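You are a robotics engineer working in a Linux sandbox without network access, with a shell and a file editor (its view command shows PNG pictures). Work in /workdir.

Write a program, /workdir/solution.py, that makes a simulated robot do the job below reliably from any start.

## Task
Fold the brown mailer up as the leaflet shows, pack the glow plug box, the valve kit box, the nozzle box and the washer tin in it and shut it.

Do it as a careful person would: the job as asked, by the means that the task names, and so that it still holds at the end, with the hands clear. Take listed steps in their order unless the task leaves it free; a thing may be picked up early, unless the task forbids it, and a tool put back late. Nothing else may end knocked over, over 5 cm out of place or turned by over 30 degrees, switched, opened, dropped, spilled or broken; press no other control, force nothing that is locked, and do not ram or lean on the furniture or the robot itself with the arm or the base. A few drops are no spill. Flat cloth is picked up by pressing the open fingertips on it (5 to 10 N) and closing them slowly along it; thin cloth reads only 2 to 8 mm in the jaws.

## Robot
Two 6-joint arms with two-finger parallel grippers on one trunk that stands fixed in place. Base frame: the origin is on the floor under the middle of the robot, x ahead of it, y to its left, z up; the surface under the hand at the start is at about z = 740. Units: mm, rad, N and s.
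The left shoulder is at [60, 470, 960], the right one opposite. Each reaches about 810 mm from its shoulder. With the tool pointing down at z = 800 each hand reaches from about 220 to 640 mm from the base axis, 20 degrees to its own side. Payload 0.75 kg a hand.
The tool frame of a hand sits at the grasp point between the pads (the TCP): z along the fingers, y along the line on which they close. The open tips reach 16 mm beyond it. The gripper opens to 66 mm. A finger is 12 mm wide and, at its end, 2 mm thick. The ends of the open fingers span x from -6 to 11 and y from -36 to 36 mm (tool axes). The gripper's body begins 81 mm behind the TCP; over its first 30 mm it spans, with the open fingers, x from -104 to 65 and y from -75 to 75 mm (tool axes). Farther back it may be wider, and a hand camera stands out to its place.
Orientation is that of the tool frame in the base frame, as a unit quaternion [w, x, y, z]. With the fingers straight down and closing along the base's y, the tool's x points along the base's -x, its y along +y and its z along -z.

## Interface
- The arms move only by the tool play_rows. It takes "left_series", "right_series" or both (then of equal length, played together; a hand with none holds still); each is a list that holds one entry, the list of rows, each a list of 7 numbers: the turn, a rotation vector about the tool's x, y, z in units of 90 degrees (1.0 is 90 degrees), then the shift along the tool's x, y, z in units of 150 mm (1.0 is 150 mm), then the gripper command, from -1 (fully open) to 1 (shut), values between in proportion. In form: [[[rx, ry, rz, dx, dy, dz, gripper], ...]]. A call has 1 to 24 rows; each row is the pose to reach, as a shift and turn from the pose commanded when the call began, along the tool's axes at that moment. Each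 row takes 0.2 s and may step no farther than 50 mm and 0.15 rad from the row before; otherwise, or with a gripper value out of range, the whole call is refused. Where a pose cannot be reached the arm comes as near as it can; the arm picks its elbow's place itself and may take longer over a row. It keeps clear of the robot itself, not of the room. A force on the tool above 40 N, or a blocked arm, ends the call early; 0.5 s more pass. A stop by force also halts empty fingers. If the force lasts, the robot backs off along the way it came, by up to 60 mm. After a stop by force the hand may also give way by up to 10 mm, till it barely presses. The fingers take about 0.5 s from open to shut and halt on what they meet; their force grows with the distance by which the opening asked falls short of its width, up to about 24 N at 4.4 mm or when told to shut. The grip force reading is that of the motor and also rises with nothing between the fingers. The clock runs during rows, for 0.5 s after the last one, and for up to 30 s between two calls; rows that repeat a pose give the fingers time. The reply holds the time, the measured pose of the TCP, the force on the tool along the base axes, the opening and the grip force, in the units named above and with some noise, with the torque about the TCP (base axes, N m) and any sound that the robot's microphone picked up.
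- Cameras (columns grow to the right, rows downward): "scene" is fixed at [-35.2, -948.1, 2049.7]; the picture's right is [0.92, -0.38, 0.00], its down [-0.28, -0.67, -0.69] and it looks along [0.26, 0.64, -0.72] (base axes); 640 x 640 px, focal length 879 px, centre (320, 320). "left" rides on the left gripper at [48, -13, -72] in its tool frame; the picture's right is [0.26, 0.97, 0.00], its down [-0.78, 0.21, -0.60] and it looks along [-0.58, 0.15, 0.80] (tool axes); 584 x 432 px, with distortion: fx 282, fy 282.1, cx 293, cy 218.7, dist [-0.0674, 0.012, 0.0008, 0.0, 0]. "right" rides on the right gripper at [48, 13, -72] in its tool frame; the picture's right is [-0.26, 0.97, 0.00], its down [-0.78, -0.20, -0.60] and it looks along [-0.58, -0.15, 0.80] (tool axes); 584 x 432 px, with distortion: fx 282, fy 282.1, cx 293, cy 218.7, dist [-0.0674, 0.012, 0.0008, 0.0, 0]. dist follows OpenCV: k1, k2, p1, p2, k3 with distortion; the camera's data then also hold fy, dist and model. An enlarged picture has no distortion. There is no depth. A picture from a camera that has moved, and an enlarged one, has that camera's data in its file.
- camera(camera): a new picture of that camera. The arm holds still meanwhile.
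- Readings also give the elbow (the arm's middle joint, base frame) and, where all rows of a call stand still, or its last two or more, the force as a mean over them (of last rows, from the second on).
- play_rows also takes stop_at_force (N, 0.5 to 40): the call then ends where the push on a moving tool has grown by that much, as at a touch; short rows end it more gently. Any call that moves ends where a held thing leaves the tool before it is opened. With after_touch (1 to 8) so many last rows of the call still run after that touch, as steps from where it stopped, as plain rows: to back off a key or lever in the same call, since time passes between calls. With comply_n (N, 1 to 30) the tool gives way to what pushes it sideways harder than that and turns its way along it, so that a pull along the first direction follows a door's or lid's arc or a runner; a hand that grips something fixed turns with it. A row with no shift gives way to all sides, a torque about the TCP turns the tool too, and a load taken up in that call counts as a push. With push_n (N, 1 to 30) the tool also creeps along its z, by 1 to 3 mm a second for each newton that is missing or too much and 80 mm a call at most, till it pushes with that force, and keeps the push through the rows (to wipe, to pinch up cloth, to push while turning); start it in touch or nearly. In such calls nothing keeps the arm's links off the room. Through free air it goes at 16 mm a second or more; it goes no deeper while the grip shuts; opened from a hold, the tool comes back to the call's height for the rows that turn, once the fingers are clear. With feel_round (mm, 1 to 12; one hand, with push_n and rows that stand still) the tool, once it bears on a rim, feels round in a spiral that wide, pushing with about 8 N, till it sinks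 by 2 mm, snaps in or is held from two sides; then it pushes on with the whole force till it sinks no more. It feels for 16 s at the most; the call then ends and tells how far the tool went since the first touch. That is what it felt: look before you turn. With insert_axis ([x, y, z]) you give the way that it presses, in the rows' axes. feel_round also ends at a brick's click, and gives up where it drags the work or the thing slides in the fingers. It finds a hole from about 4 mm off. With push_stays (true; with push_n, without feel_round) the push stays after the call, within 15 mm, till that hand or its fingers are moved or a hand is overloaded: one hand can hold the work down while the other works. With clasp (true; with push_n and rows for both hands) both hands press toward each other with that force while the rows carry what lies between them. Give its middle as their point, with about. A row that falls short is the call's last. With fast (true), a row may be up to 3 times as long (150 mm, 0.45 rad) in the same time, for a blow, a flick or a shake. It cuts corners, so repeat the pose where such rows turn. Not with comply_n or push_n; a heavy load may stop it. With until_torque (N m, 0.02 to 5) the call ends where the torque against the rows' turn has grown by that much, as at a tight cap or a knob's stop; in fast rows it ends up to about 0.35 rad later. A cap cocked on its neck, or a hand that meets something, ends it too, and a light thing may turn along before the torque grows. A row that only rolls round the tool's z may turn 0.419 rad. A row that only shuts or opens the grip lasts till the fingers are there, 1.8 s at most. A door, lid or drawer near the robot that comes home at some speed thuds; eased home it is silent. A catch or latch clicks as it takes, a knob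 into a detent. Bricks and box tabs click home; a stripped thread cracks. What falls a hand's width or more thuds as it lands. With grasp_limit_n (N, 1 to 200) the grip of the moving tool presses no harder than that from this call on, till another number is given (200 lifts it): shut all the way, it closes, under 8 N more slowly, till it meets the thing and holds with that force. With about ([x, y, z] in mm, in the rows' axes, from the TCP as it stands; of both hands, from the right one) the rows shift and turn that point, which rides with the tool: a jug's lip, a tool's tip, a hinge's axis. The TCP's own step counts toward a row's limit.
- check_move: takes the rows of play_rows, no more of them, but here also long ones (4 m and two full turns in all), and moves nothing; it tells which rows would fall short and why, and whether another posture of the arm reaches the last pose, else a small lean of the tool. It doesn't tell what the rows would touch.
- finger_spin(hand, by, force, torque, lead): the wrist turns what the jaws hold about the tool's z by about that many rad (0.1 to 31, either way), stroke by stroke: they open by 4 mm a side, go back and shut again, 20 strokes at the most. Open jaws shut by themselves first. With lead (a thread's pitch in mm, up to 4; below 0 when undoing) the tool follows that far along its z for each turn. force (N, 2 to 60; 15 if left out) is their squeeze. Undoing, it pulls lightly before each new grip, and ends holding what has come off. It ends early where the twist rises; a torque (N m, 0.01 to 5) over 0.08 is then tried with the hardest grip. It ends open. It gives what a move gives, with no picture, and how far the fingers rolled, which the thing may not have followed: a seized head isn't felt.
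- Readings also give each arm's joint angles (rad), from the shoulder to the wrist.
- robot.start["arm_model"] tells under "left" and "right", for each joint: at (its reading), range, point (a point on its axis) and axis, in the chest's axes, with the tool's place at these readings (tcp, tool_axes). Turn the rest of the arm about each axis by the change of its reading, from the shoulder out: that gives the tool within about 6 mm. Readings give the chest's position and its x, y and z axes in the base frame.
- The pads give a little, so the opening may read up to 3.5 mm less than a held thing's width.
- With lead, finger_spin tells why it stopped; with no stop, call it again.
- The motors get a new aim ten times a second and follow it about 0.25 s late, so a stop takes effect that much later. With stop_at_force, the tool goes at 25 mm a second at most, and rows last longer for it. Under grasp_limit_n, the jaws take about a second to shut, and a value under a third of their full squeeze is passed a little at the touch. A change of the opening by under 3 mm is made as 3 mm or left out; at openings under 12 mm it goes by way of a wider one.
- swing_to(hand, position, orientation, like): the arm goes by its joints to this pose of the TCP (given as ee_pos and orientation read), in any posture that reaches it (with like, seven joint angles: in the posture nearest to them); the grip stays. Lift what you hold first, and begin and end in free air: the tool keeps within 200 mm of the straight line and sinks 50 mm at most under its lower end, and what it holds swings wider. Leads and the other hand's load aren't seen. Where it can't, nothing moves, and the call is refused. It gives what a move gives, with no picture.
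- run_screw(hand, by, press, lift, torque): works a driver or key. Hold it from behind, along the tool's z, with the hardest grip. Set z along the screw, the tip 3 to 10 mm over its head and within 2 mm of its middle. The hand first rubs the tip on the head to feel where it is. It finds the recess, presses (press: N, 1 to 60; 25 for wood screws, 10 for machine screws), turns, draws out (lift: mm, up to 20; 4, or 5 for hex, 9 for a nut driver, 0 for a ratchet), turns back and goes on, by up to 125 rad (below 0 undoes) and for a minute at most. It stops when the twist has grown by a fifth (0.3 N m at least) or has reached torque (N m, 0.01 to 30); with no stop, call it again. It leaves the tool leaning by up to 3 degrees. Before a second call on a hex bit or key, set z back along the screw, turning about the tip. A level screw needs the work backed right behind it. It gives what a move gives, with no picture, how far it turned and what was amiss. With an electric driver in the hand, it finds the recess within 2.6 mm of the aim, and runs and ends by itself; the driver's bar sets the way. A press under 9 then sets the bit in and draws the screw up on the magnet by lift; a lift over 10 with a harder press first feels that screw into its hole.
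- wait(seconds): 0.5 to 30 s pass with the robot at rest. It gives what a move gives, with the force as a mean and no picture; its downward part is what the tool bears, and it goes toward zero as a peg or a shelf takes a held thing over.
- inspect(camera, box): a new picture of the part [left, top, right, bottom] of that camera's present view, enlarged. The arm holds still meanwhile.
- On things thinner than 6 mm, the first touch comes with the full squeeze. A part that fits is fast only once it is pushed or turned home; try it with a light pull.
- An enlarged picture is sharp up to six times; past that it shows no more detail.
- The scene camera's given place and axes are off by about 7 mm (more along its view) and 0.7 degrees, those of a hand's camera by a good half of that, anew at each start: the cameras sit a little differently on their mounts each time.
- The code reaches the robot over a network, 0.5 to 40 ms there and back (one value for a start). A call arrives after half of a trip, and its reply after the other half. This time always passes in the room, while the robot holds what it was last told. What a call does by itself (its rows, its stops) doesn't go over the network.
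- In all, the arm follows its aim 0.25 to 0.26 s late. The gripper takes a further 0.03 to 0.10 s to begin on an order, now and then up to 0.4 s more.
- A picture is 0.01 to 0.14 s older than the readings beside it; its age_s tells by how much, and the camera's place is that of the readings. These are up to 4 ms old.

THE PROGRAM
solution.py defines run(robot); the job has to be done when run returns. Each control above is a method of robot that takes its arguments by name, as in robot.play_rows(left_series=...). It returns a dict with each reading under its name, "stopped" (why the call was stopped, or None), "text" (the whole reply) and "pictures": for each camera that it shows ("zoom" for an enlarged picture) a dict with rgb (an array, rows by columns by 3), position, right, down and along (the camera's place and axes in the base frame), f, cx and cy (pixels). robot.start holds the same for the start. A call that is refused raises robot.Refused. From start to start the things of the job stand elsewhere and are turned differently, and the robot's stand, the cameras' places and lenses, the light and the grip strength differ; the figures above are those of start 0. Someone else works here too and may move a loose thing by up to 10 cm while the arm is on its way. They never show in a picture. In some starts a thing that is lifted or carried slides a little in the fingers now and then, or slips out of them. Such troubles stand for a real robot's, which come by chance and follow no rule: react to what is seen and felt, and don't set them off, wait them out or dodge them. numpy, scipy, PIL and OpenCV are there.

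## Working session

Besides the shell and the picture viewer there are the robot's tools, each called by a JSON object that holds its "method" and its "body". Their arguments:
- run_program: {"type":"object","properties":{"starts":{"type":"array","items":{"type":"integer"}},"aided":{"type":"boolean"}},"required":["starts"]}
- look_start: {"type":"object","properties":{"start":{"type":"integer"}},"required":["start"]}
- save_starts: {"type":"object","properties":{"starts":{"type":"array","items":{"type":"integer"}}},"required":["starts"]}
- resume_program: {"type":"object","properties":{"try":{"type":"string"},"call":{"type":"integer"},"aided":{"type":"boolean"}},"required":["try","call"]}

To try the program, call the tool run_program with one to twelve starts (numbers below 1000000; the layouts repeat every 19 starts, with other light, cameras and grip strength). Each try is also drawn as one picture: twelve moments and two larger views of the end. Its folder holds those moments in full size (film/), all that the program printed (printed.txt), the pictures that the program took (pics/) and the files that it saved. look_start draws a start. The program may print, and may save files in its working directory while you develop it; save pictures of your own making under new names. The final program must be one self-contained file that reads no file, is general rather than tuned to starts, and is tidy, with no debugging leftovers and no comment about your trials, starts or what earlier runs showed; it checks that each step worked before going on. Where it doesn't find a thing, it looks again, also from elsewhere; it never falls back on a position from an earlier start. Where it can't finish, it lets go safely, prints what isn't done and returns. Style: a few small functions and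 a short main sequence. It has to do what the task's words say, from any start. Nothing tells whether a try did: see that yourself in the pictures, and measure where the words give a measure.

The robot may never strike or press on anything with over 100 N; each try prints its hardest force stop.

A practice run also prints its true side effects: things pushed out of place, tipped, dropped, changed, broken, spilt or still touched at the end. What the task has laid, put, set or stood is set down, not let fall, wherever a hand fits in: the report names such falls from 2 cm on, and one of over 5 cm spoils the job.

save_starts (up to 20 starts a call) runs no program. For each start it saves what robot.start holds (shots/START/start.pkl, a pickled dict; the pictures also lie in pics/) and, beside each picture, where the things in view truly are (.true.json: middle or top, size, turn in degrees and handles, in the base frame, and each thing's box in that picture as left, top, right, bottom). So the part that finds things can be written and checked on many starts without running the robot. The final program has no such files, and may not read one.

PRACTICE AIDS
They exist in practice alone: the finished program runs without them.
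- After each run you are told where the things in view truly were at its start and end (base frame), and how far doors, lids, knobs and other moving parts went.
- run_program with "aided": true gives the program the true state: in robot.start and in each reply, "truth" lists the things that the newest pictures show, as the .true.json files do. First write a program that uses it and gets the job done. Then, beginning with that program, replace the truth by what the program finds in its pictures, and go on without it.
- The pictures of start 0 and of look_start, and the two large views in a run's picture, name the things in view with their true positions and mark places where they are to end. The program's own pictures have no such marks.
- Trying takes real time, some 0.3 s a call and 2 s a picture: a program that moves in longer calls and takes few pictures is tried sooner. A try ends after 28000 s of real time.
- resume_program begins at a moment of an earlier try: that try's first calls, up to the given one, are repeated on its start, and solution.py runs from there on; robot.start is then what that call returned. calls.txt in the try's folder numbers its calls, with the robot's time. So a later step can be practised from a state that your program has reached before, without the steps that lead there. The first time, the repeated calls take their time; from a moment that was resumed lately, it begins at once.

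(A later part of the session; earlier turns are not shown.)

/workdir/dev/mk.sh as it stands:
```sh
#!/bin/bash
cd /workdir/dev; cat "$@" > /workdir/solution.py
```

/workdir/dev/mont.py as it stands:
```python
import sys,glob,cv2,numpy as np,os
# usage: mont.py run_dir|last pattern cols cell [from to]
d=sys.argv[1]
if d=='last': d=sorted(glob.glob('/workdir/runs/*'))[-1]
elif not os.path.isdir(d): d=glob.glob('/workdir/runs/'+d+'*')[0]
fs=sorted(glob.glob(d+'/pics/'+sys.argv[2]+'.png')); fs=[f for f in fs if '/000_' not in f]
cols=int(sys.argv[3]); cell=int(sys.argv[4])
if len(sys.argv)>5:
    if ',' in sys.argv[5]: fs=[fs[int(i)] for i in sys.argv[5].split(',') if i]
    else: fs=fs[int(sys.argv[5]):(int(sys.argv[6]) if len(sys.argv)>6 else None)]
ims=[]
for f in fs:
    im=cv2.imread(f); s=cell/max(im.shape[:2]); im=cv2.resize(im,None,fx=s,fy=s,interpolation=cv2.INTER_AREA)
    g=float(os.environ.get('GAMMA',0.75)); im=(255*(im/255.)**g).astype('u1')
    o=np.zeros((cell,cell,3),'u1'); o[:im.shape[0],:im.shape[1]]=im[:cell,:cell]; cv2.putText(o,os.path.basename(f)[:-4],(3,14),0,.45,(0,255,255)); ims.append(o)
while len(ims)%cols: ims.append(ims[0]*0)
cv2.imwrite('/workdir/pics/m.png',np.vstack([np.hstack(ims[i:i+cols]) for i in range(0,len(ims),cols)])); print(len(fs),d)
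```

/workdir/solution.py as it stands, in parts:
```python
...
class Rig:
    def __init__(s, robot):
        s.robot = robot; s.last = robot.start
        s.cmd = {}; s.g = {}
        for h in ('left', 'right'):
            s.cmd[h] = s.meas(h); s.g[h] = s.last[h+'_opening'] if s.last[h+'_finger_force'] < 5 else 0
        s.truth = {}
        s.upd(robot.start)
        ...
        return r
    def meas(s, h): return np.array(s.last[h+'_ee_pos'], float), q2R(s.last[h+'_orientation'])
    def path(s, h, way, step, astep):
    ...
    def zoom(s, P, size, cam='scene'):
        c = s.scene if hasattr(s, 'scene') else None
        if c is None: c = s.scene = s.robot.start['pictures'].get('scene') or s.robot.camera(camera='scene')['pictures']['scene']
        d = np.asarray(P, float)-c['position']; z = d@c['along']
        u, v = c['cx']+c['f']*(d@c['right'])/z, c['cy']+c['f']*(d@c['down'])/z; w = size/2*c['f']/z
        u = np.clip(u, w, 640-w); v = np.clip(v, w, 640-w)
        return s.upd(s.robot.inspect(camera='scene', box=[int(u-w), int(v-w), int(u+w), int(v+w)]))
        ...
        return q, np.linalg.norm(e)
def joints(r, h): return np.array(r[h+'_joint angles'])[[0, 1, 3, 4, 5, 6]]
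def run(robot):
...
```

```bash
cd /workdir/dev; cat > base.py <<'EOF'
import cv2
import numpy as np
from scipy.ndimage import map_coordinates
from scipy.optimize import least_squares
from scipy.spatial.transform import Rotation

TABLE = 740.0
TIP = np.array([1.5, 0.0, 15.5])
DOWN = np.diag([-1.0, 1.0, -1.0])
GIVE = np.array([10.0, 3.35, 3.0, 15.0, 12.0, 70.0]) * 1e-3


class Failed(Exception):
    """A step that could not be done."""


def vec(*a):
    return np.array(a, float)


def turn(v):
    return Rotation.from_rotvec(v).as_matrix()


def rotvec(R):
    return Rotation.from_matrix(R).as_rotvec()


def Rx(deg):
    return turn([np.radians(deg), 0, 0])


def Ry(deg):
    return turn([0, np.radians(deg), 0])


def Rz(deg):
    return turn([0, 0, np.radians(deg)])


def cross(a, b):
    return a[..., [1, 2, 0]] * b[..., [2, 0, 1]] - a[..., [2, 0, 1]] * b[..., [1, 2, 0]]


class Arm:
    """One arm. Poses are those of the point between the fingertips, corrected by the joints' zero errors."""

    def __init__(self, name, start):
        model, six = start["arm_model"][name], [0, 1, 3, 4, 5, 6]
        chest = vec(*start["chest position"])
        self.name, self.side = name, 1 if name == "left" else -1
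        self.q0, self.limits = np.array(model["at"])[six], np.array(model["range"])[six]
        self.points, axes = np.array(model["point"])[six] + chest, np.array(model["axis"], float)[six]
        self.axes = axes / np.linalg.norm(axes, axis=1)[:, None]
        self.R0 = Rotation.from_matrix(np.array(model["tool_axes"]).T).as_matrix()
        self.p0 = np.array(model["tcp"]) + chest + self.R0 @ TIP
        self.zero, self.lean, self.load = np.zeros(6), np.zeros(6), np.zeros(3)
        self.read(start)
        self.resync()

    def read(self, reply):
        self.reply = reply
        self.raw = np.array(reply[self.name + "_joint angles"])[[0, 1, 3, 4, 5, 6]]
        self.opening = reply[self.name + "_opening"]

    def resync(self):
        R = Rotation.from_quat(np.roll(self.reply[self.name + "_orientation"], -1)).as_matrix()
        self.cmd = (vec(*self.reply[self.name + "_ee_pos"]), R)
        self.aim, self.load, self.gap = self.q, np.zeros(3), self.opening

    @property
    def q(self):
        return self.raw + self.zero

    @property
    def pose(self):
        return self.chain(self.q)[:2]

    def chain(self, q):
        """Tip position, tool axes, joint axes and joint points."""
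        R, t, axes, points = np.eye(3), np.zeros(3), [], []
        for E, axis, point in zip(turn(self.axes * (q - self.q0)[:, None]), self.axes, self.points):
            axes.append(R @ axis)
            points.append(R @ point + t)
            t, R = t + R @ (point - E @ point), R @ E
        return R @ self.p0 + t, R @ self.R0, np.array(axes), np.array(points)

    def solve(self, p, R, q):
        """Joint angles for a pose, near q, and how far they miss it."""
        for _ in range(40):
            p1, R1, axes, points = self.chain(q)
            miss = np.r_[p - p1, 200 * rotvec(R @ R1.T)]
            if np.linalg.norm(miss) < 0.05:
                break
            J = np.vstack([cross(axes, p1 - points).T, 200 * axes.T])
            d = J.T @ np.linalg.solve(J @ J.T + 4 * np.eye(6), miss)
            q = np.clip(q + d * min(1, 0.3 / np.abs(d).max()), self.limits[:, 0] + 0.1, self.limits[:, 1] - 0.1)
        return q, np.linalg.norm(miss)

    def order(self, q, load):
        """The TCP pose to command so that the sagging, sticking joints end at q and press with load."""
        p, R, axes, points = self.chain(q)
        weight = lambda at, kg: -9.81e-3 * kg * cross(axes, at - points)[:, 2]
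        torque = (weight((points[1] + points[2]) / 2, 0.8) * vec(0, 1, 0, 0, 0, 0)
                  + weight((points[2] + points[4]) / 2, 0.75) * vec(0, 1, 1, 0, 0, 0)
                  + weight(p - R @ vec(13, 0, 130), 0.9) + cross(axes, p - points) @ load / 1000)
        sag = GIVE * torque + vec(0, -0.0037, 0, 0, -0.001, 0)
        friction = vec(4.6, 3 + 1.25 * abs(torque[1]), 7.6, 2, 2, 5) * 1e-3
        p, R = self.chain(q - self.zero - sag + friction * self.lean)[:2]
        return p - R @ TIP, R


class Rig:
    """Both arms and the calls that move them."""

    def __init__(self, robot):
        self.robot, self.heard = robot, ""
        self.left, self.right = self.arms = [Arm(name, robot.start) for name in ("left", "right")]

    def take(self, reply):
        for arm in self.arms:
            arm.read(reply)
        self.heard += reply["text"]
        return reply

    def trace(self, arm, ways, step, q=None):
        """Joint angles, opening and load for each row along waypoints (position, axes, opening, load)."""
        q = arm.aim if q is None else q
        (p, R), gap, load, rows = arm.chain(q)[:2], arm.gap, arm.load, []
        for way in ways:
            p1, R1, gap1, load1 = [b if a is None else a for a, b in zip((*way, None, None, None), (p, R, gap, load))]
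            d = rotvec(R.T @ R1)
            n = int(max(1, np.ceil(np.linalg.norm(p1 - p) / step), np.ceil(np.linalg.norm(d) / min(0.11, step / 90))))
            for f in np.arange(1, n + 1) / n:
                q, miss = arm.solve(p + (p1 - p) * f, R @ turn(d * f), q)
                if miss > 1:
                    raise Failed(f"the {arm.name} hand cannot reach {np.round(p1)}")
                rows.append((q, gap + (gap1 - gap) * f, load + (load1 - load) * f))
            p, R, gap, load = p1, R1, gap1, load1
        return rows

    def play(self, plans, **options):
        """Runs rows of joint angles for one or both arms."""
        n = max(map(len, plans.values()))
        for first in range(0, n, 24):
            series = {}
            for arm, rows in plans.items():
                (p0, R0), out = arm.cmd, []
                for k in range(first, min(n, first + 24)):
                    q, arm.gap, arm.load = rows[min(k, len(rows) - 1)]
                    arm.lean, arm.aim = np.clip(arm.lean + (q - arm.aim) / 0.002, -1, 1), q
                    p, R = arm.cmd = arm.order(q, arm.load)
                    grip = np.clip(1 - arm.gap / 33, -1, 1)
                    out.append(np.r_[rotvec(R0.T @ R) / (np.pi / 2), R0.T @ (p - p0) / 150, grip].tolist())
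                series[arm.name + "_series"] = [out]
            reply = self.take(self.robot.play_rows(**series, **options))
            if reply["stopped"] or "out of reach" in reply["text"]:
                for arm in plans:
                    arm.resync()
                return False
        return True

    def move(self, arm, *ways, step=30, rest=0, **options):
        rows = self.trace(arm, ways, step)
        return self.play({arm: rows + rows[-1:] * rest}, **options)

    def swing(self, arm, p, R, seed=None):
        """Goes by the joints to a pose in free air."""
        q, miss = arm.solve(p, R, arm.seed(p, R) if seed is None else seed)
        if miss > 1:
            raise Failed(f"the {arm.name} hand cannot reach {np.round(p)}")
        arm.lean, arm.aim, arm.load = np.sign(q - arm.q), q, np.zeros(3)
        p, R = arm.cmd = arm.order(q, arm.load)
        self.take(self.robot.swing_to(hand=arm.name, position=p.tolist(), like=np.insert(q, 2, 0).tolist(),
                                      orientation=np.roll(Rotation.from_matrix(R).as_quat(), 1).tolist()))
EOF
python3 - <<'EOF'
s=open('/workdir/dev/base.py').read()
s=s.replace('''    def order(self, q, load):''','''    def seed(self, p, R):
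        """The elbow-up posture for a pose that keeps farthest from the joints' ends."""
        wrist = p - 215 * R[:, 2] - self.points[0]
        waist = np.arctan2(wrist[1], wrist[0]) * self.axes[0, 2]
        tries = [self.solve(p, R, vec(waist, 0.2, 1.6, roll, 1.2, spin)) for roll in (0, 1.2, -1.2) for spin in (0, 2, -2)]
        return min(tries, key=lambda t: t[1] + abs(t[0][3]) / 10)[0]

    def order(self, q, load):''')
open('/workdir/dev/base.py','w').write(s)
EOF
cat > dbg.py <<'EOF'


import pickle
np.set_printoptions(precision=1, suppress=True, linewidth=200)
def log(*a):
    with open('log.txt', 'a') as f: print(*a, file=f)
class Dbg:
    def __init__(s, rig):
        s.rig = rig; s.robot = rig.robot; s.scene = None; s.T = {}
        s.upd(rig.robot.start, False)
        take = rig.take
        def take2(r):
            extra = [l for l in r['text'].split('\n') if not l.startswith(('left_', 'right_', 'chest', 'clock', 'left joints', 'right joints', 'stops so'))]
            if extra or r['stopped']: log('  TXT', r['clock'], extra, r['stopped'])
            return take(r)
        rig.take = take2
    def upd(s, r, show=True, tag=''):
        if 'scene' in r.get('pictures', {}): s.scene = r['pictures']['scene']
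        T = {t['name'].replace('brown mailer ', ''): t for t in r.get('truth', []) or []}; s.T.update(T)
        if 'brown mailer' in T:
            t = T['brown mailer']; s.M = vec(*t['centre'][:2], 740); s.RM = Rz(t['yaw']+90)
        if show:
            ab = lambda n: ''.join(w[0] for w in n.split()).upper()
            log('  ', tag, ' '.join('%s=%.0f' % (ab(n), t['now']) for n, t in sorted(T.items()) if 'now' in t and abs(t['now']) > .5), [(t['centre'], t['yaw'], t['tilt']) for n, t in T.items() if n == 'brown mailer'])
        return r
    def W(s, x, y, z): return s.M+s.RM@vec(x, y, z)
    def cam(s, c, tag=''): return s.upd(s.robot.camera(camera=c), tag=tag)
    def zoom(s, P, size, tag=''):
        if s.scene is None: s.upd(s.robot.camera(camera='scene'), False)
        c = s.scene; d = np.asarray(P, float)-c['position']; z = d@c['along']
        u, v = c['cx']+c['f']*(d@c['right'])/z, c['cy']+c['f']*(d@c['down'])/z; w = size/2*c['f']/z
        u = np.clip(u, w, 640-w); v = np.clip(v, w, 640-w)
        return s.upd(s.robot.inspect(camera='scene', box=[int(u-w), int(v-w), int(u+w), int(v+w)]), tag=tag)
    def show(s, arm, tag='', side=0):
        p, R = arm.pose; pa, Ra = arm.chain(arm.aim)[:2]; r = arm.reply
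        log(tag, arm.name[0], r['clock'], 'tip', s.RM.T@(p+R[:, 1]*side*arm.opening/2-s.M), 'err', s.RM.T@(p-pa), 'ang', np.degrees(s.RM.T@rotvec(R@Ra.T)), 'F', s.RM.T@np.array(r.get(arm.name+'_mean force', r[arm.name+'_wrist_force'])), 'op', arm.opening, r[arm.name+'_finger_force'])
EOF
cat > e6.py <<'EOF'
def run(robot):
    rig = Rig(robot); d = Dbg(rig); L, Rt = rig.arms
    L.zero = vec(-10.42, -12.45, 16.8, 44.39, -31.78, 29.46)/1000; Rt.zero = vec(-8.47, 1.78, -2.83, 23.02, -1.35, -53.94)/1000
    M, RM = d.M, d.RM; W = lambda *a: M+RM@vec(*a)
    Rr = RM@Rx(40)@DOWN
    R = RM@Ry(-20)@Rz(-90)@DOWN; T = R@vec(0, -33, 0)
    rig.swing(L, W(-100, 100, 170), R); d.show(L)
    rig.swing(Rt, W(0, -80, 120), Rr); d.show(Rt)
    rig.move(Rt, (W(10, -70, 15), None, 0), rest=1); d.show(Rt)
    rig.move(Rt, (W(10, -70, 3),), step=4, rest=1); d.show(Rt)
    rig.move(Rt, (None, None, None, vec(0, 0, -5)), (None, None, None, vec(0, 0, -10)), rest=1); d.show(Rt)
    rig.move(L, (W(-120, 40, 15)-T, R, 66), rest=1); d.show(L, '', -1)
    rig.move(L, (W(-120, 40, 0)-T,), step=4, rest=1); d.show(L, '', -1)
    rig.move(L, (None, None, None, vec(0, 0, -2)), rest=1); d.show(L, '', -1)
    d.cam('left')
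    rig.move(L, (W(-111, 40, 0)-T,), step=3, rest=1); d.show(L, '', -1)
    rig.move(L, (None, None, None, RM@vec(3, 0, 0)), rest=1); d.show(L, '', -1)
    d.cam('left')
    for a in (5, 10, 20, 30):
        c, s = np.cos(np.radians(a)), np.sin(np.radians(a))
        rig.move(L, (W(-54-57*c, 40, 58*s)-T, None, None, RM@vec(3*c, 0, -3*s)), step=3, rest=1); d.show(L, str(a), -1)
        d.cam('left')
    rig.move(L, (W(-130, 40, 30)-T, None, None, vec(0, 0, 0))); d.cam('left', 'free')
    rig.take(robot.wait(seconds=5)); d.cam('left', 'free5')
EOF
./mk.sh base.py dbg.py e6.py
cat > fake.py <<'EOF'
# dry run of solution.py against a kinematic stand-in, to catch slips before a real try
import sys,pickle,json,numpy as np,os
os.chdir('/tmp'); open('log.txt','w').close()
ns={}; exec(open('/workdir/solution.py').read(),ns)
from scipy.spatial.transform import Rotation as Rot
class Fake:
    class Refused(Exception): pass
    def __init__(s,n):
        s.start=pickle.load(open(f'/workdir/shots/{n}/start.pkl','rb')); s.start['truth']=json.load(open(f'/workdir/shots/{n}/pics/000_scene.true.json'))['things']
        s.r=dict(s.start); s.A={h:ns['Arm'](h,s.start) for h in ('left','right')}; s.t=0; s.calls=0
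    def set(s,h,p,R,q=None):
        a=s.A[h]; a.cmd=(p,R); q,m=a.solve(p+R@ns['TIP'],R,a.raw if q is None else q); a.raw=q
        s.r[h+'_joint angles']=np.insert(q,2,0).tolist(); s.r[h+'_ee_pos']=p.tolist(); s.r[h+'_orientation']=np.roll(Rot.from_matrix(R).as_quat(),1).tolist()
    def rep(s): s.calls+=1; s.r['clock']=round(s.t,1); s.r['text']='clock'; return dict(s.r)
    def play_rows(s,left_series=None,right_series=None,**k):
        for h,S in (('left',left_series),('right',right_series)):
            if S is None: continue
            p0,R0=s.A[h].cmd; pp,RR=p0,R0; n=len(S[0])
            for row in S[0]:
                p=p0+R0@np.array(row[3:6])*150; R=R0@Rot.from_rotvec(np.array(row[:3])*np.pi/2).as_matrix()
                assert np.linalg.norm(p-pp)<50 and Rot.from_matrix(RR.T@R).magnitude()<.15,('step',p-pp,Rot.from_matrix(RR.T@R).magnitude())
                s.set(h,p,R); pp,RR=p,R; s.r[h+'_opening']=33*(1-row[6])
        s.t+=.5+.2*n; return s.rep()
    def swing_to(s,hand,position,orientation,like=None):
        s.set(hand,np.array(position),Rot.from_quat(np.roll(orientation,-1)).as_matrix(),np.delete(like,2)); s.t+=3; return s.rep()
    def wait(s,seconds): return s.rep()
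    def camera(s,camera): return dict(s.r)
    def inspect(s,camera,box): return dict(s.r,pictures={'zoom':s.start['pictures'][camera]})
for n in sys.argv[1:]:
    f=Fake(int(n)); ns['run'](f); print('ok',n,f.calls,'calls',round(f.t),'s')
EOF
python3 fake.py 5
```

```text
ok 5 16 calls 23 s
```

{"method": "run_program", "body": {"starts": [5], "aided": true}}

```text
start 5: the program ran to its end; ended at 26 s after 24 calls; force stops 0; side effects: none; picture: runs/008_start5/film.png
truly, at the start (base frame, mm): brown mailer middle [372.0, 10.0, 741.0], turned -89.0 degrees; glow plug box middle [288.0, -296.0, 762.0], turned 87.0 degrees; brown mailer inside top [376.0, 10.0, 743.0], turned -89.0 degrees; valve kit box middle [348.0, -333.0, 761.0], turned 87.0 degrees; nozzle box middle [462.0, -354.0, 762.0], turned 81.0 degrees; washer tin middle [422.0, -269.0, 761.0], turned 84.0 degrees; brown mailer front wall middle [290.0, 8.0, 741.0], turned to 0.0 degrees (shut 90.0, open 0.0); brown mailer right front ear middle [293.0, -105.0, 741.0], turned to -0.0 degrees (shut 90.0, open 0.0); spares board middle [379.0, -306.0, 746.0], turned 84.0 degrees; blue cloth middle [291.0, -491.0, 758.0], its own corners [[414.0, -477.0, 751.0], [360.0, -548.0, 741.0], [197.0, -462.0, 741.0], [310.0, -402.0, 748.0]], 26% lying open; brown mailer right outer wall middle [375.0, -113.0, 741.0], turned to -0.0 degrees (shut 90.0, open 0.0); brown mailer left front ear middle [289.0, 122.0, 741.0], turned to -0.0 degrees (shut 90.0, open 0.0); brown mailer right wall top middle [375.0, -145.0, 741.0], turned to 0.0 degrees (shut 90.0, open 0.0); brown mailer left outer wall middle [370.0, 132.0, 741.0], turned to -0.0 degrees (shut 90.0, open 0.0); brown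 mailer back wall middle [456.0, 11.0, 741.0], turned to -0.0 degrees (shut 90.0, open 0.0); brown mailer right inner wall middle [376.0, -177.0, 741.0], turned to 0.0 degrees (shut 90.0, open 0.0)
truly, at the end (base frame, mm): brown mailer middle [372.0, 10.0, 741.0], turned -89.0 degrees; glow plug box middle [288.0, -296.0, 762.0], turned 87.0 degrees; brown mailer inside top [376.0, 10.0, 743.0], turned -89.0 degrees; valve kit box middle [348.0, -333.0, 761.0], turned 87.0 degrees; nozzle box middle [462.0, -354.0, 762.0], turned 81.0 degrees; washer tin middle [422.0, -269.0, 761.0], turned 84.0 degrees; brown mailer right outer wall middle [375.0, -113.0, 741.0], turned to -0.0 degrees (shut 90.0, open 0.0); brown mailer front wall middle [290.0, 8.0, 741.0], turned to 0.0 degrees (shut 90.0, open 0.0); brown mailer right wall top middle [375.0, -145.0, 741.0], turned to 0.0 degrees (shut 90.0, open 0.0); brown mailer right back ear middle [456.0, -102.0, 741.0], turned to 0.0 degrees (shut 90.0, open 0.0); brown mailer right front ear middle [293.0, -105.0, 741.0], turned to -0.0 degrees (shut 90.0, open 0.0); brown mailer left front ear middle [289.0, 122.0, 741.0], turned to -0.0 degrees (shut 90.0, open 0.0); brown mailer back wall middle [456.0, 11.0, 741.0], turned to -0.0 degrees (shut 90.0, open 0.0); brown mailer right inner wall middle [376.0, -177.0, 741.0], turned to 0.0 degrees (shut 90.0, open 0.0); brown mailer left outer wall middle [370.0, 132.0, 741.0], turned to -0.0 degrees (shut 90.0, open 0.0); brown mailer right lid wing middle [539.0, -90.0, 741.0], turned to 0.0 degrees (shut 90.0, open 0.0)
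truly, parts that move: brown mailer front wall turns from 90 (shut) to 0 (open) degrees: 0 at the start, 0 to 0 on the way, 0 at the end; brown mailer right front ear turns from 90 (shut) to 0 (open) degrees: -0 at the start, -0 to -0 on the way, -0 at the end; brown mailer right outer wall turns from 90 (shut) to 0 (open) degrees: -0 at the start, -0 to -0 on the way, -0 at the end; brown mailer left front ear turns from 90 (shut) to 0 (open) degrees: -0 at the start, -0 to -0 on the way, -0 at the end; brown mailer right wall top turns from 90 (shut) to 0 (open) degrees: 0 at the start, 0 to 0 on the way, 0 at the end; brown mailer left outer wall turns from 90 (shut) to 0 (open) degrees: -0 at the start, -0 to -0 on the way, -0 at the end; brown mailer back wall turns from 90 (shut) to 0 (open) degrees: -0 at the start, -0 to -0 on the way, -0 at the end; brown mailer right inner wall turns from 90 (shut) to 0 (open) degrees: 0 at the start, 0 to 0 on the way, 0 at the end
```

```bash
cd /workdir; cat $(ls -d runs/* | tail -1)/log.txt; python3 dev/mont.py last '*' 4 330
```

```text
 l 2.0 tip [-99.7  99.  171.2] err [ 0.3 -1.   1.2] ang [-0.2  0.1  0.5] F [ 3.2 -8.  -0.9] op 66.0 0.1
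 r 3.8 tip [ -1.4 -79.8 120. ] err [-1.4  0.2  0. ] ang [-0.3 -0.3  0.4] F [ 0.4 -0.6  3.9] op 66.0 0.0
 r 5.3 tip [  9.6 -70.3  17.3] err [-0.4 -0.3  2.3] ang [ 0.  -0.2  0.2] F [-4.9 -5.1  5.1] op 0.0 25.5
 r 6.8 tip [  9.3 -69.9   4.9] err [-0.7  0.1  1.9] ang [-0.1 -0.2  0.4] F [-6.2 -4.8  4.1] op 0.0 25.8
 r 7.9 tip [ 10.8 -66.9   6.4] err [0.8 3.1 3.5] ang [ 0.5 -0.3  0. ] F [-2.7 -2.7  0.8] op 0.0 25.3
 l 9.8 tip [-120.2   38.7   15.3] err [-0.2 -1.2  0.3] ang [-0.1 -0.1  0.2] F [-2.7  8.   3.4] op 66.0 0.0
  TXT 10.9 ["left hand out of reach, approached as far as the arm can: row 3 (row 3: the arm would meet the robot's body; short by 6.0 mm and 0.0 rad)"] None
 l 10.9 tip [-119.1   36.1   12.8] err [0. 0. 0.] ang [0. 0. 0.] F [-1.2  3.8  3.2] op 66.0 0.0
 l 11.9 tip [-118.1   30.2   15.8] err [ 0.9 -5.9  3.1] ang [-0.8 -0.3 -0.3] F [-0.5  4.8 -1. ] op 66.0 0.0
     [([372.0, 10.0, 741.0], -89.0, 0)]
 l 13.8 tip [-109.6   32.     7.9] err [ 1.2 -7.6  8.4] ang [-1.3 -0.6 -0.1] F [ 0.5 -1.8  3.6] op 66.0 0.1
 l 14.7 tip [-112.4   33.     4.1] err [-1.5 -6.5  4.3] ang [-1.  -0.1  0.1] F [1.1 0.9 2.6] op 66.0 0.1
     [([372.0, 10.0, 741.0], -89.0, 0)]
5 l 15.8 tip [-113.4   32.5   10.4] err [-2.7 -7.   5.5] ang [-1.1 -0.   0. ] F [ 2.7 -6.5 -5.2] op 66.0 0.1
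     [([372.0, 10.0, 741.0], -89.0, 0)]
10 l 17.0 tip [-114.5   34.9   13.3] err [-4.4 -4.9  3.2] ang [-0.4  0.3 -0.1] F [-0.  -0.3 -5. ] op 66.0 0.1
     [([372.0, 10.0, 741.0], -89.0, 0)]
20 l 18.5 tip [-112.6   29.    26.3] err [ -5.1 -10.9   6.7] ang [-1.2 -0.  -0.6] F [-0.4 -0.5 -6.1] op 66.0 0.1
     [([372.0, 10.0, 741.0], -89.0, 0)]
30 l 20.0 tip [-107.7   29.7   35.8] err [ -4.4 -10.1   7. ] ang [-1.1  0.1 -0.5] F [-1.1  0.5 -6. ] op 66.0 0.1
     [([372.0, 10.0, 741.0], -89.0, 0)]
   free  [([372.0, 10.0, 741.0], -89.0, 0)]
   free5  [([372.0, 10.0, 741.0], -89.0, 0)]
8 /workdir/runs/008_start5
```

View /workdir/pics/m.png

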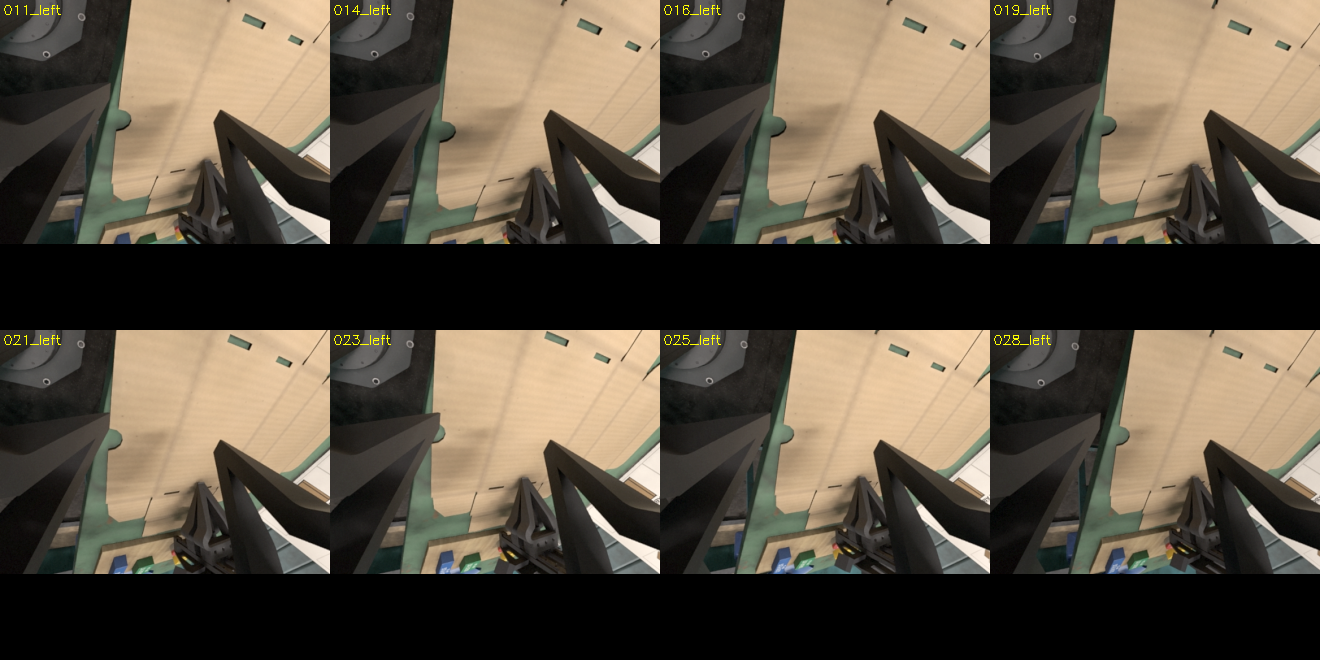

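```bash
cd /workdir/dev; sed -i 's|0.9) + cross(axes, p - points) @ load / 1000)|0.9) - cross(axes, p - points) @ load / 1000)|' base.py; sed -i 's/Ry(-20)/Ry(-7)/' e6.py; ./mk.sh base.py dbg.py e6.py; python3 fake.py 5
```

```text
ok 5 16 calls 23 s
```

{"method": "run_program", "body": {"starts": [5], "aided": true}}

```text
start 5: the program ran to its end; ended at 26 s after 24 calls; force stops 0; side effects: mailer is still touched; picture: runs/009_start5/film.png
truly, at the start (base frame, mm): brown mailer middle [372.0, 10.0, 741.0], turned -89.0 degrees; glow plug box middle [288.0, -296.0, 762.0], turned 87.0 degrees; brown mailer inside top [376.0, 10.0, 743.0], turned -89.0 degrees; valve kit box middle [348.0, -333.0, 761.0], turned 87.0 degrees; nozzle box middle [462.0, -354.0, 762.0], turned 81.0 degrees; washer tin middle [422.0, -269.0, 761.0], turned 84.0 degrees; brown mailer front wall middle [290.0, 8.0, 741.0], turned to 0.0 degrees (shut 90.0, open 0.0); brown mailer right front ear middle [293.0, -105.0, 741.0], turned to -0.0 degrees (shut 90.0, open 0.0); spares board middle [379.0, -306.0, 746.0], turned 84.0 degrees; blue cloth middle [291.0, -491.0, 758.0], its own corners [[414.0, -477.0, 751.0], [360.0, -548.0, 741.0], [197.0, -462.0, 741.0], [310.0, -402.0, 748.0]], 26% lying open; brown mailer right outer wall middle [375.0, -113.0, 741.0], turned to -0.0 degrees (shut 90.0, open 0.0); brown mailer left front ear middle [289.0, 122.0, 741.0], turned to -0.0 degrees (shut 90.0, open 0.0); brown mailer right wall top middle [375.0, -145.0, 741.0], turned to 0.0 degrees (shut 90.0, open 0.0); brown mailer left outer wall middle [370.0, 132.0, 741.0], turned to -0.0 degrees (shut 90.0, open 0.0); brown mailer back wall middle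 [456.0, 11.0, 741.0], turned to -0.0 degrees (shut 90.0, open 0.0); brown mailer right inner wall middle [376.0, -177.0, 741.0], turned to 0.0 degrees (shut 90.0, open 0.0)
truly, at the end (base frame, mm): brown mailer middle [372.0, 10.0, 741.0], turned -89.0 degrees; glow plug box middle [288.0, -296.0, 762.0], turned 87.0 degrees; brown mailer inside top [376.0, 10.0, 743.0], turned -89.0 degrees; valve kit box middle [348.0, -333.0, 761.0], turned 87.0 degrees; nozzle box middle [462.0, -354.0, 762.0], turned 81.0 degrees; washer tin middle [422.0, -269.0, 761.0], turned 84.0 degrees; brown mailer right outer wall middle [375.0, -113.0, 741.0], turned to 0.0 degrees (shut 90.0, open 0.0); brown mailer front wall middle [290.0, 8.0, 741.0], turned to 0.0 degrees (shut 90.0, open 0.0); brown mailer right wall top middle [375.0, -145.0, 741.0], turned to -0.0 degrees (shut 90.0, open 0.0); brown mailer right back ear middle [456.0, -102.0, 741.0], turned to 0.0 degrees (shut 90.0, open 0.0); brown mailer left front ear middle [289.0, 122.0, 742.0], turned to -0.0 degrees (shut 90.0, open 0.0); brown mailer right front ear middle [293.0, -105.0, 741.0], turned to 0.0 degrees (shut 90.0, open 0.0); brown mailer back wall middle [456.0, 11.0, 741.0], turned to 0.0 degrees (shut 90.0, open 0.0); brown mailer right inner wall middle [376.0, -177.0, 741.0], turned to -0.0 degrees (shut 90.0, open 0.0); brown mailer left outer wall middle [370.0, 132.0, 741.0], turned to -0.0 degrees (shut 90.0, open 0.0); brown mailer right lid wing middle [539.0, -90.0, 741.0], turned to 0.0 degrees (shut 90.0, open 0.0)
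truly, parts that move: brown mailer front wall turns from 90 (shut) to 0 (open) degrees: 0 at the start, 0 to 0 on the way, 0 at the end; brown mailer right front ear turns from 90 (shut) to 0 (open) degrees: -0 at the start, -0 to -0 on the way, 0 at the end; brown mailer right outer wall turns from 90 (shut) to 0 (open) degrees: -0 at the start, -0 to -0 on the way, 0 at the end; brown mailer left front ear turns from 90 (shut) to 0 (open) degrees: -0 at the start, -0 to -0 on the way, -0 at the end; brown mailer right wall top turns from 90 (shut) to 0 (open) degrees: 0 at the start, 0 to 0 on the way, -0 at the end; brown mailer left outer wall turns from 90 (shut) to 0 (open) degrees: -0 at the start, -0 to -0 on the way, -0 at the end; brown mailer back wall turns from 90 (shut) to 0 (open) degrees: -0 at the start, -0 to -0 on the way, 0 at the end; brown mailer right inner wall turns from 90 (shut) to 0 (open) degrees: 0 at the start, 0 to 0 on the way, -0 at the end
```

```bash
cd /workdir; cat $(ls -d runs/* | tail -1)/log.txt; python3 dev/mont.py last '*' 4 330
```

```text
 l 1.9 tip [-99.2  99.6 171. ] err [ 0.8 -0.4  1. ] ang [-0.2 -0.2  0.2] F [ 3.5 -8.3 -0.5] op 66.0 0.1
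 r 3.7 tip [ -1.1 -79.1 120.3] err [-1.1  0.9  0.3] ang [ 0.1 -0.3  0.6] F [1.5 0.3 4.2] op 66.0 0.0
 r 5.2 tip [  9.1 -70.3  17.2] err [-0.9 -0.3  2.2] ang [ 0.  -0.1  0.2] F [-5.  -5.1  5.1] op 0.0 25.5
 r 6.7 tip [  9.8 -69.1   4.7] err [-0.2  1.   1.7] ang [ 0.1 -0.1  0.2] F [-4.1 -3.8  4.5] op 0.0 25.3
 r 7.8 tip [ 10.3 -68.8   4.2] err [0.3 1.3 1.2] ang [ 0.2 -0.6  0.6] F [-0.7 -1.5  8.8] op 0.0 25.2
 l 9.8 tip [-120.1   39.2   15.1] err [-0.1 -0.9  0.1] ang [ 0.   0.  -0.1] F [-3.   7.8  2.5] op 66.0 0.2
 l 11.3 tip [-119.3   35.6    3.1] err [ 0.7 -4.4  3.3] ang [-0.7 -0.4 -0. ] F [ 0.8 -0.3  2.7] op 66.0 0.1
 l 12.2 tip [-119.6   36.     0.8] err [ 0.4 -4.   0.9] ang [-0.6 -0.3 -0. ] F [-0.  -0.6  2.7] op 66.0 0.1
     [([372.0, 10.0, 741.0], -89.0, 0)]
 l 13.7 tip [-111.7   40.4    0. ] err [-0.7  0.5  0.1] ang [ 0.2 -0.1  0.2] F [-5.2  8.6  3. ] op 66.0 0.0
 l 14.6 tip [-112.7   40.1   -0.7] err [-1.7 -0.1 -0.7] ang [ 0.4  0.  -0.3] F [-7.2  6.5  1.8] op 66.0 0.1
     [([372.0, 10.0, 741.0], -89.0, 0)]
5 l 15.8 tip [-104.4   40.4    6.3] err [6.4 0.9 1.4] ang [-0.3 -0.2  0.8] F [-0.2  0.5 -4. ] op 66.0 0.0
     [([372.0, 10.0, 741.0], -89.0, 0)]
10 l 16.9 tip [-103.5   39.1   12.2] err [ 6.6 -0.4  2.4] ang [-0.5 -0.4  0.8] F [ 0.1 -1.6 -5.5] op 66.0 0.0
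     [([372.0, 10.0, 741.0], -89.0, 0)]
20 l 18.4 tip [-100.6   40.6   20.5] err [7.  1.  0.9] ang [-0.2 -0.4  0.6] F [ 0.1 -0.5 -4. ] op 66.0 0.1
     [([372.0, 10.0, 741.0], -89.0, 0)]
30 l 20.0 tip [-97.8  41.2  28.9] err [ 5.6  1.6 -0. ] ang [-0.2 -0.2  0.7] F [-1.2 -0.4 -5. ] op 66.0 0.0
     [([372.0, 10.0, 741.0], -89.0, 0)]
   free  [([372.0, 10.0, 741.0], -89.0, 0)]
   free5  [([372.0, 10.0, 741.0], -89.0, 0)]
8 /workdir/runs/009_start5
```

```bash
cd /workdir; python3 dev/mont.py last '*' 3 480 0 3
```

```text
3 /workdir/runs/009_start5
```

View /workdir/pics/m.png

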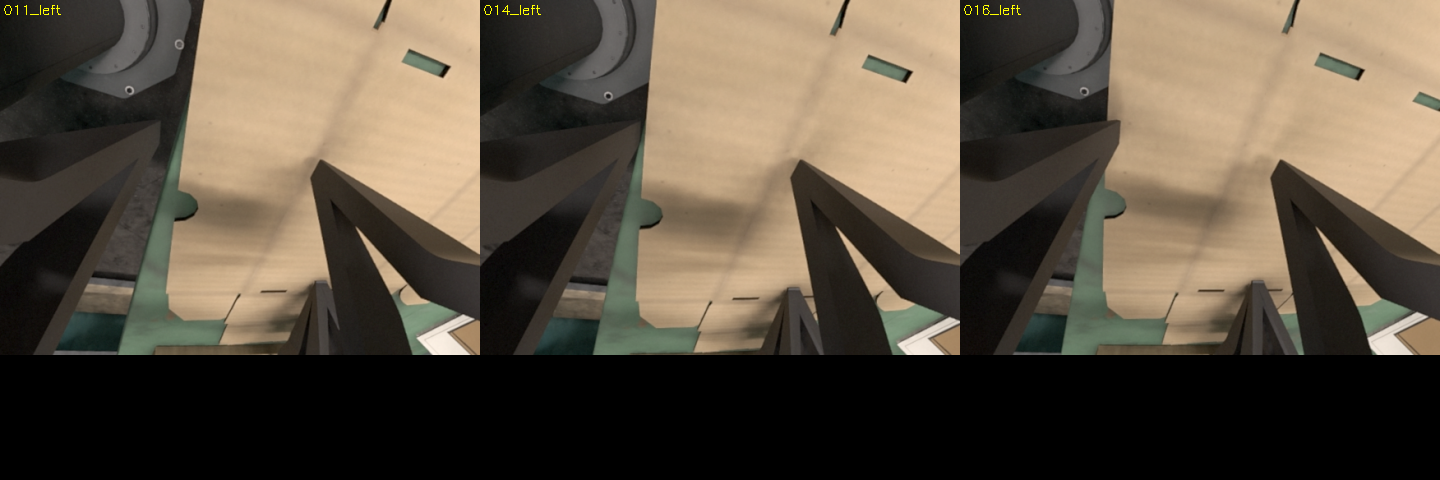

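```bash
cd /workdir/dev; cat > e7.py <<'EOF'
def run(robot):
    rig = Rig(robot); d = Dbg(rig); L, Rt = rig.arms
    L.zero = vec(-10.42, -12.45, 16.8, 44.39, -31.78, 29.46)/1000; Rt.zero = vec(-8.47, 1.78, -2.83, 23.02, -1.35, -53.94)/1000
    M, RM = d.M, d.RM; W = lambda *a: M+RM@vec(*a)
    Rr = RM@Rx(40)@DOWN
    R = RM@Ry(-7)@Rz(-90)@DOWN; T = R@vec(0, -33, 0)
    rig.swing(L, W(-100, 100, 170), R)
    rig.swing(Rt, W(0, -80, 120), Rr)
    rig.move(Rt, (W(-35, -60, 15), None, 0), rest=1)
    rig.move(Rt, (W(-35, -60, 3),), (None, None, None, vec(0, 0, -9)), (None, None, None, vec(0, 0, -18)), step=4, rest=1); d.show(Rt)
    rig.move(L, (W(-122, 50, 15)-T, R, 66), rest=1)
    rig.move(L, (W(-122, 50, -4)-T,), (W(-111, 50, -4)-T,), step=4, rest=1); d.show(L, '', -1)
    for n in (3, 6):
        rig.move(L, (None, None, None, RM@vec(n, 0, 0)), rest=1); d.show(L, '', -1)
    d.cam('left')
    def at(a, n):
        c, s = np.cos(np.radians(a)), np.sin(np.radians(a))
        return (W(-54-57*c, 50, 58*s-4)-T, None, None, RM@vec(n*c, 0, -n*s*.5))
    for a in (2, 5, 10, 15, 20, 30):
        rig.move(L, at(a, 6), step=2, rest=1); d.show(L, str(a), -1)
        d.cam('left')
    rig.move(L, (W(-130, 50, 30)-T, None, None, vec(0, 0, 0))); d.cam('left', 'free')
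    rig.take(robot.wait(seconds=5)); d.cam('left', 'free5')
EOF
./mk.sh base.py dbg.py e7.py; python3 fake.py 5
```

```text
ok 5 16 calls 24 s
```

{"method": "run_program", "body": {"starts": [5], "aided": true}}

```text
start 5: the program ran to its end; ended at 28 s after 25 calls; force stops 0; side effects: mailer is still touched; picture: runs/010_start5/film.png
truly, at the start (base frame, mm): brown mailer middle [372.0, 10.0, 741.0], turned -89.0 degrees; glow plug box middle [288.0, -296.0, 762.0], turned 87.0 degrees; brown mailer inside top [376.0, 10.0, 743.0], turned -89.0 degrees; valve kit box middle [348.0, -333.0, 761.0], turned 87.0 degrees; nozzle box middle [462.0, -354.0, 762.0], turned 81.0 degrees; washer tin middle [422.0, -269.0, 761.0], turned 84.0 degrees; brown mailer front wall middle [290.0, 8.0, 741.0], turned to 0.0 degrees (shut 90.0, open 0.0); brown mailer right front ear middle [293.0, -105.0, 741.0], turned to -0.0 degrees (shut 90.0, open 0.0); spares board middle [379.0, -306.0, 746.0], turned 84.0 degrees; blue cloth middle [291.0, -491.0, 758.0], its own corners [[414.0, -477.0, 751.0], [360.0, -548.0, 741.0], [197.0, -462.0, 741.0], [310.0, -402.0, 748.0]], 26% lying open; brown mailer right outer wall middle [375.0, -113.0, 741.0], turned to -0.0 degrees (shut 90.0, open 0.0); brown mailer left front ear middle [289.0, 122.0, 741.0], turned to -0.0 degrees (shut 90.0, open 0.0); brown mailer right wall top middle [375.0, -145.0, 741.0], turned to 0.0 degrees (shut 90.0, open 0.0); brown mailer left outer wall middle [370.0, 132.0, 741.0], turned to -0.0 degrees (shut 90.0, open 0.0); brown mailer back wall middle [456.0, 11.0, 741.0], turned to -0.0 degrees (shut 90.0, open 0.0); brown mailer right inner wall middle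 [376.0, -177.0, 741.0], turned to 0.0 degrees (shut 90.0, open 0.0)
truly, at the end (base frame, mm): brown mailer middle [374.0, 9.0, 741.0], turned -90.0 degrees; glow plug box middle [288.0, -296.0, 762.0], turned 87.0 degrees; brown mailer inside top [378.0, 9.0, 743.0], turned -90.0 degrees; valve kit box middle [348.0, -333.0, 761.0], turned 87.0 degrees; nozzle box middle [462.0, -354.0, 762.0], turned 81.0 degrees; washer tin middle [422.0, -269.0, 761.0], turned 84.0 degrees; brown mailer right front ear middle [293.0, -104.0, 742.0], turned to 0.0 degrees (shut 90.0, open 0.0); brown mailer right outer wall middle [374.0, -113.0, 742.0], turned to 0.0 degrees (shut 90.0, open 0.0); brown mailer front wall middle [291.0, 9.0, 742.0], turned to 0.2 degrees (shut 90.0, open 0.0); brown mailer left front ear middle [292.0, 123.0, 742.0], turned to 0.0 degrees (shut 90.0, open 0.0); brown mailer right wall top middle [374.0, -145.0, 742.0], turned to -0.0 degrees (shut 90.0, open 0.0); brown mailer right inner wall middle [374.0, -177.0, 742.0], turned to -0.0 degrees (shut 90.0, open 0.0); brown mailer right back ear middle [456.0, -104.0, 742.0], turned to 0.0 degrees (shut 90.0, open 0.0); brown mailer back wall middle [457.0, 10.0, 742.0], turned to 0.0 degrees (shut 90.0, open 0.0); brown mailer left outer wall middle [374.0, 132.0, 742.0], turned to 0.0 degrees (shut 90.0, open 0.0); brown mailer left wall top middle [374.0, 164.0, 742.0], turned to -0.0 degrees (shut 90.0, open 0.0)
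truly, parts that move: brown mailer front wall turns from 90 (shut) to 0 (open) degrees: 0 at the start, 0 to 0.2 on the way, 0.2 at the end; brown mailer right front ear turns from 90 (shut) to 0 (open) degrees: -0 at the start, -0 to -0 on the way, 0 at the end; brown mailer right outer wall turns from 90 (shut) to 0 (open) degrees: -0 at the start, -0 to -0 on the way, 0 at the end; brown mailer left front ear turns from 90 (shut) to 0 (open) degrees: -0 at the start, -0 to -0 on the way, 0 at the end; brown mailer right wall top turns from 90 (shut) to 0 (open) degrees: 0 at the start, 0 to 0 on the way, -0 at the end; brown mailer left outer wall turns from 90 (shut) to 0 (open) degrees: -0 at the start, -0 to -0 on the way, 0 at the end; brown mailer back wall turns from 90 (shut) to 0 (open) degrees: -0 at the start, -0 to -0 on the way, 0 at the end; brown mailer right inner wall turns from 90 (shut) to 0 (open) degrees: 0 at the start, 0 to 0 on the way, -0 at the end
```

```bash
cd /workdir; cat $(ls -d runs/* | tail -1)/log.txt; python3 dev/mont.py last '*' 4 330
```

```text
 r 7.1 tip [-36.  -59.6   4.2] err [-1.   0.4  1.2] ang [-0.1 -0.6  0.5] F [-4.5 -5.5 17.1] op 0.0 25.5
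 l 11.4 tip [-110.8   48.7   -3. ] err [ 0.2 -1.3  1. ] ang [-0.2  0.1  0. ] F [-3.5  6.5  2.5] op 66.0 0.0
 l 12.3 tip [-110.8   48.7   -3. ] err [ 0.2 -1.3  1. ] ang [-0.2  0.1 -0. ] F [-3.9  2.   1.8] op 66.0 0.0
 l 13.2 tip [-110.4   48.9   -3.7] err [ 0.6 -1.3  0.2] ang [ 0.   0.1 -0.2] F [-6.4  1.8  3. ] op 66.0 0.1
     [([372.0, 10.0, 741.0], -89.0, 0)]
2 l 14.3 tip [-110.6   48.8   -3.7] err [ 0.3 -1.4 -1.8] ang [ 0.   0.1 -0.2] F [-4.1 -2.5 -7.4] op 66.0 0.3
     [([372.0, 10.0, 741.0], -89.0, 0)]
5 l 15.4 tip [-110.8   49.5   -1.8] err [ 0.  -0.7 -3. ] ang [ 0.2  0.2 -0.4] F [-4.1 -3.1 -9.2] op 66.0 0.1
     [([372.0, 10.0, 741.0], -89.0, 0)]
10 l 16.8 tip [-96.2  52.7   8.7] err [13.9  3.3  3. ] ang [-0.4 -0.6  1. ] F [ 0.9 -1.7 -4.2] op 66.0 0.1
     [([374.0, 9.0, 741.0], -90.0, 0)]
15 l 18.1 tip [-98.3  50.8  13.3] err [13.5  2.3  2.8] ang [-0.8 -0.8  1. ] F [-0.1 -2.4 -4.2] op 66.0 0.1
     [([374.0, 9.0, 741.0], -90.0, 0)]
20 l 19.4 tip [-98.4  51.5  17.5] err [12.   2.9  2.2] ang [-0.6 -0.8  0.8] F [-0.5 -2.  -4.6] op 66.0 0.1
     [([374.0, 9.0, 741.0], -90.0, 0)]
30 l 21.4 tip [-95.4  52.3  25.5] err [10.7  3.5  0.8] ang [-0.3 -0.6  0.7] F [-0.1 -0.9 -5.4] op 66.0 0.2
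     [([374.0, 9.0, 741.0], -90.0, 0)]
   free  [([374.0, 9.0, 741.0], -90.0, 0)]
   free5  [([374.0, 9.0, 741.0], -90.0, 0)]
9 /workdir/runs/010_start5
```

```bash
cd /workdir/dev; cat > e7.py <<'EOF'
def run(robot):
    rig = Rig(robot); d = Dbg(rig); L, Rt = rig.arms
    L.zero = vec(-10.42, -12.45, 16.8, 44.39, -31.78, 29.46)/1000; Rt.zero = vec(-8.47, 1.78, -2.83, 23.02, -1.35, -53.94)/1000
    W = d.W; RM = d.RM
    Rr = RM@Rx(40)@DOWN
    rig.swing(L, W(-100, 100, 170), RM@Ry(-5)@Rz(-90)@DOWN)
    rig.swing(Rt, W(0, -80, 120), Rr)
    rig.move(Rt, (W(20, 0, 15), None, 0), rest=1)
    rig.move(Rt, (W(20, 0, 3),), (None, None, None, vec(0, 0, -5)), step=4, rest=1); d.show(Rt)
    rig.move(Rt, (W(-5, 0, 3),), step=4, rest=1); d.show(Rt); d.cam('left')
    rig.move(Rt, (W(20, 0, 25), None, None, vec(0, 0, 0)), (W(-25, -60, 15),)); d.cam('left'); RM = d.RM
    rig.move(Rt, (W(-25, -60, 3),), (None, None, None, vec(0, 0, -9)), (None, None, None, vec(0, 0, -18)), step=4, rest=1); d.show(Rt); d.cam('left')
    M, RM = d.M, d.RM; W = lambda *a: M+RM@vec(*a)
    R = RM@Rz(-90)@DOWN; T = R@vec(0, -33, 0)
    rig.move(L, (W(-120, 30, 15)-T, R, 66), rest=1)
    rig.move(L, (W(-120, 30, -8)-T,), (W(-111, 30, -8)-T,), step=4, rest=1); d.show(L, '', -1)
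    for n in (3, 6):
        rig.move(L, (None, None, None, RM@vec(n, 0, 0)), rest=1); d.show(L, '', -1)
    d.cam('left')
    def at(a, n):
        c, s = np.cos(np.radians(a)), np.sin(np.radians(a))
        return (W(-54-57*c, 30, 58*s-8)-T, None, None, RM@vec(n*c, 0, 0))
    for a in (2, 5, 10, 15, 20, 30):
        rig.move(L, at(a, 6), step=2, rest=1); d.show(L, str(a), -1)
        d.cam('left')
    rig.move(L, (W(-130, 30, 30)-T, None, None, vec(0, 0, 0))); d.cam('left', 'free')
    rig.take(robot.wait(seconds=5)); d.cam('left', 'free5')
EOF
./mk.sh base.py dbg.py e7.py; python3 fake.py 5
```

```text
ok 5 19 calls 30 s
```

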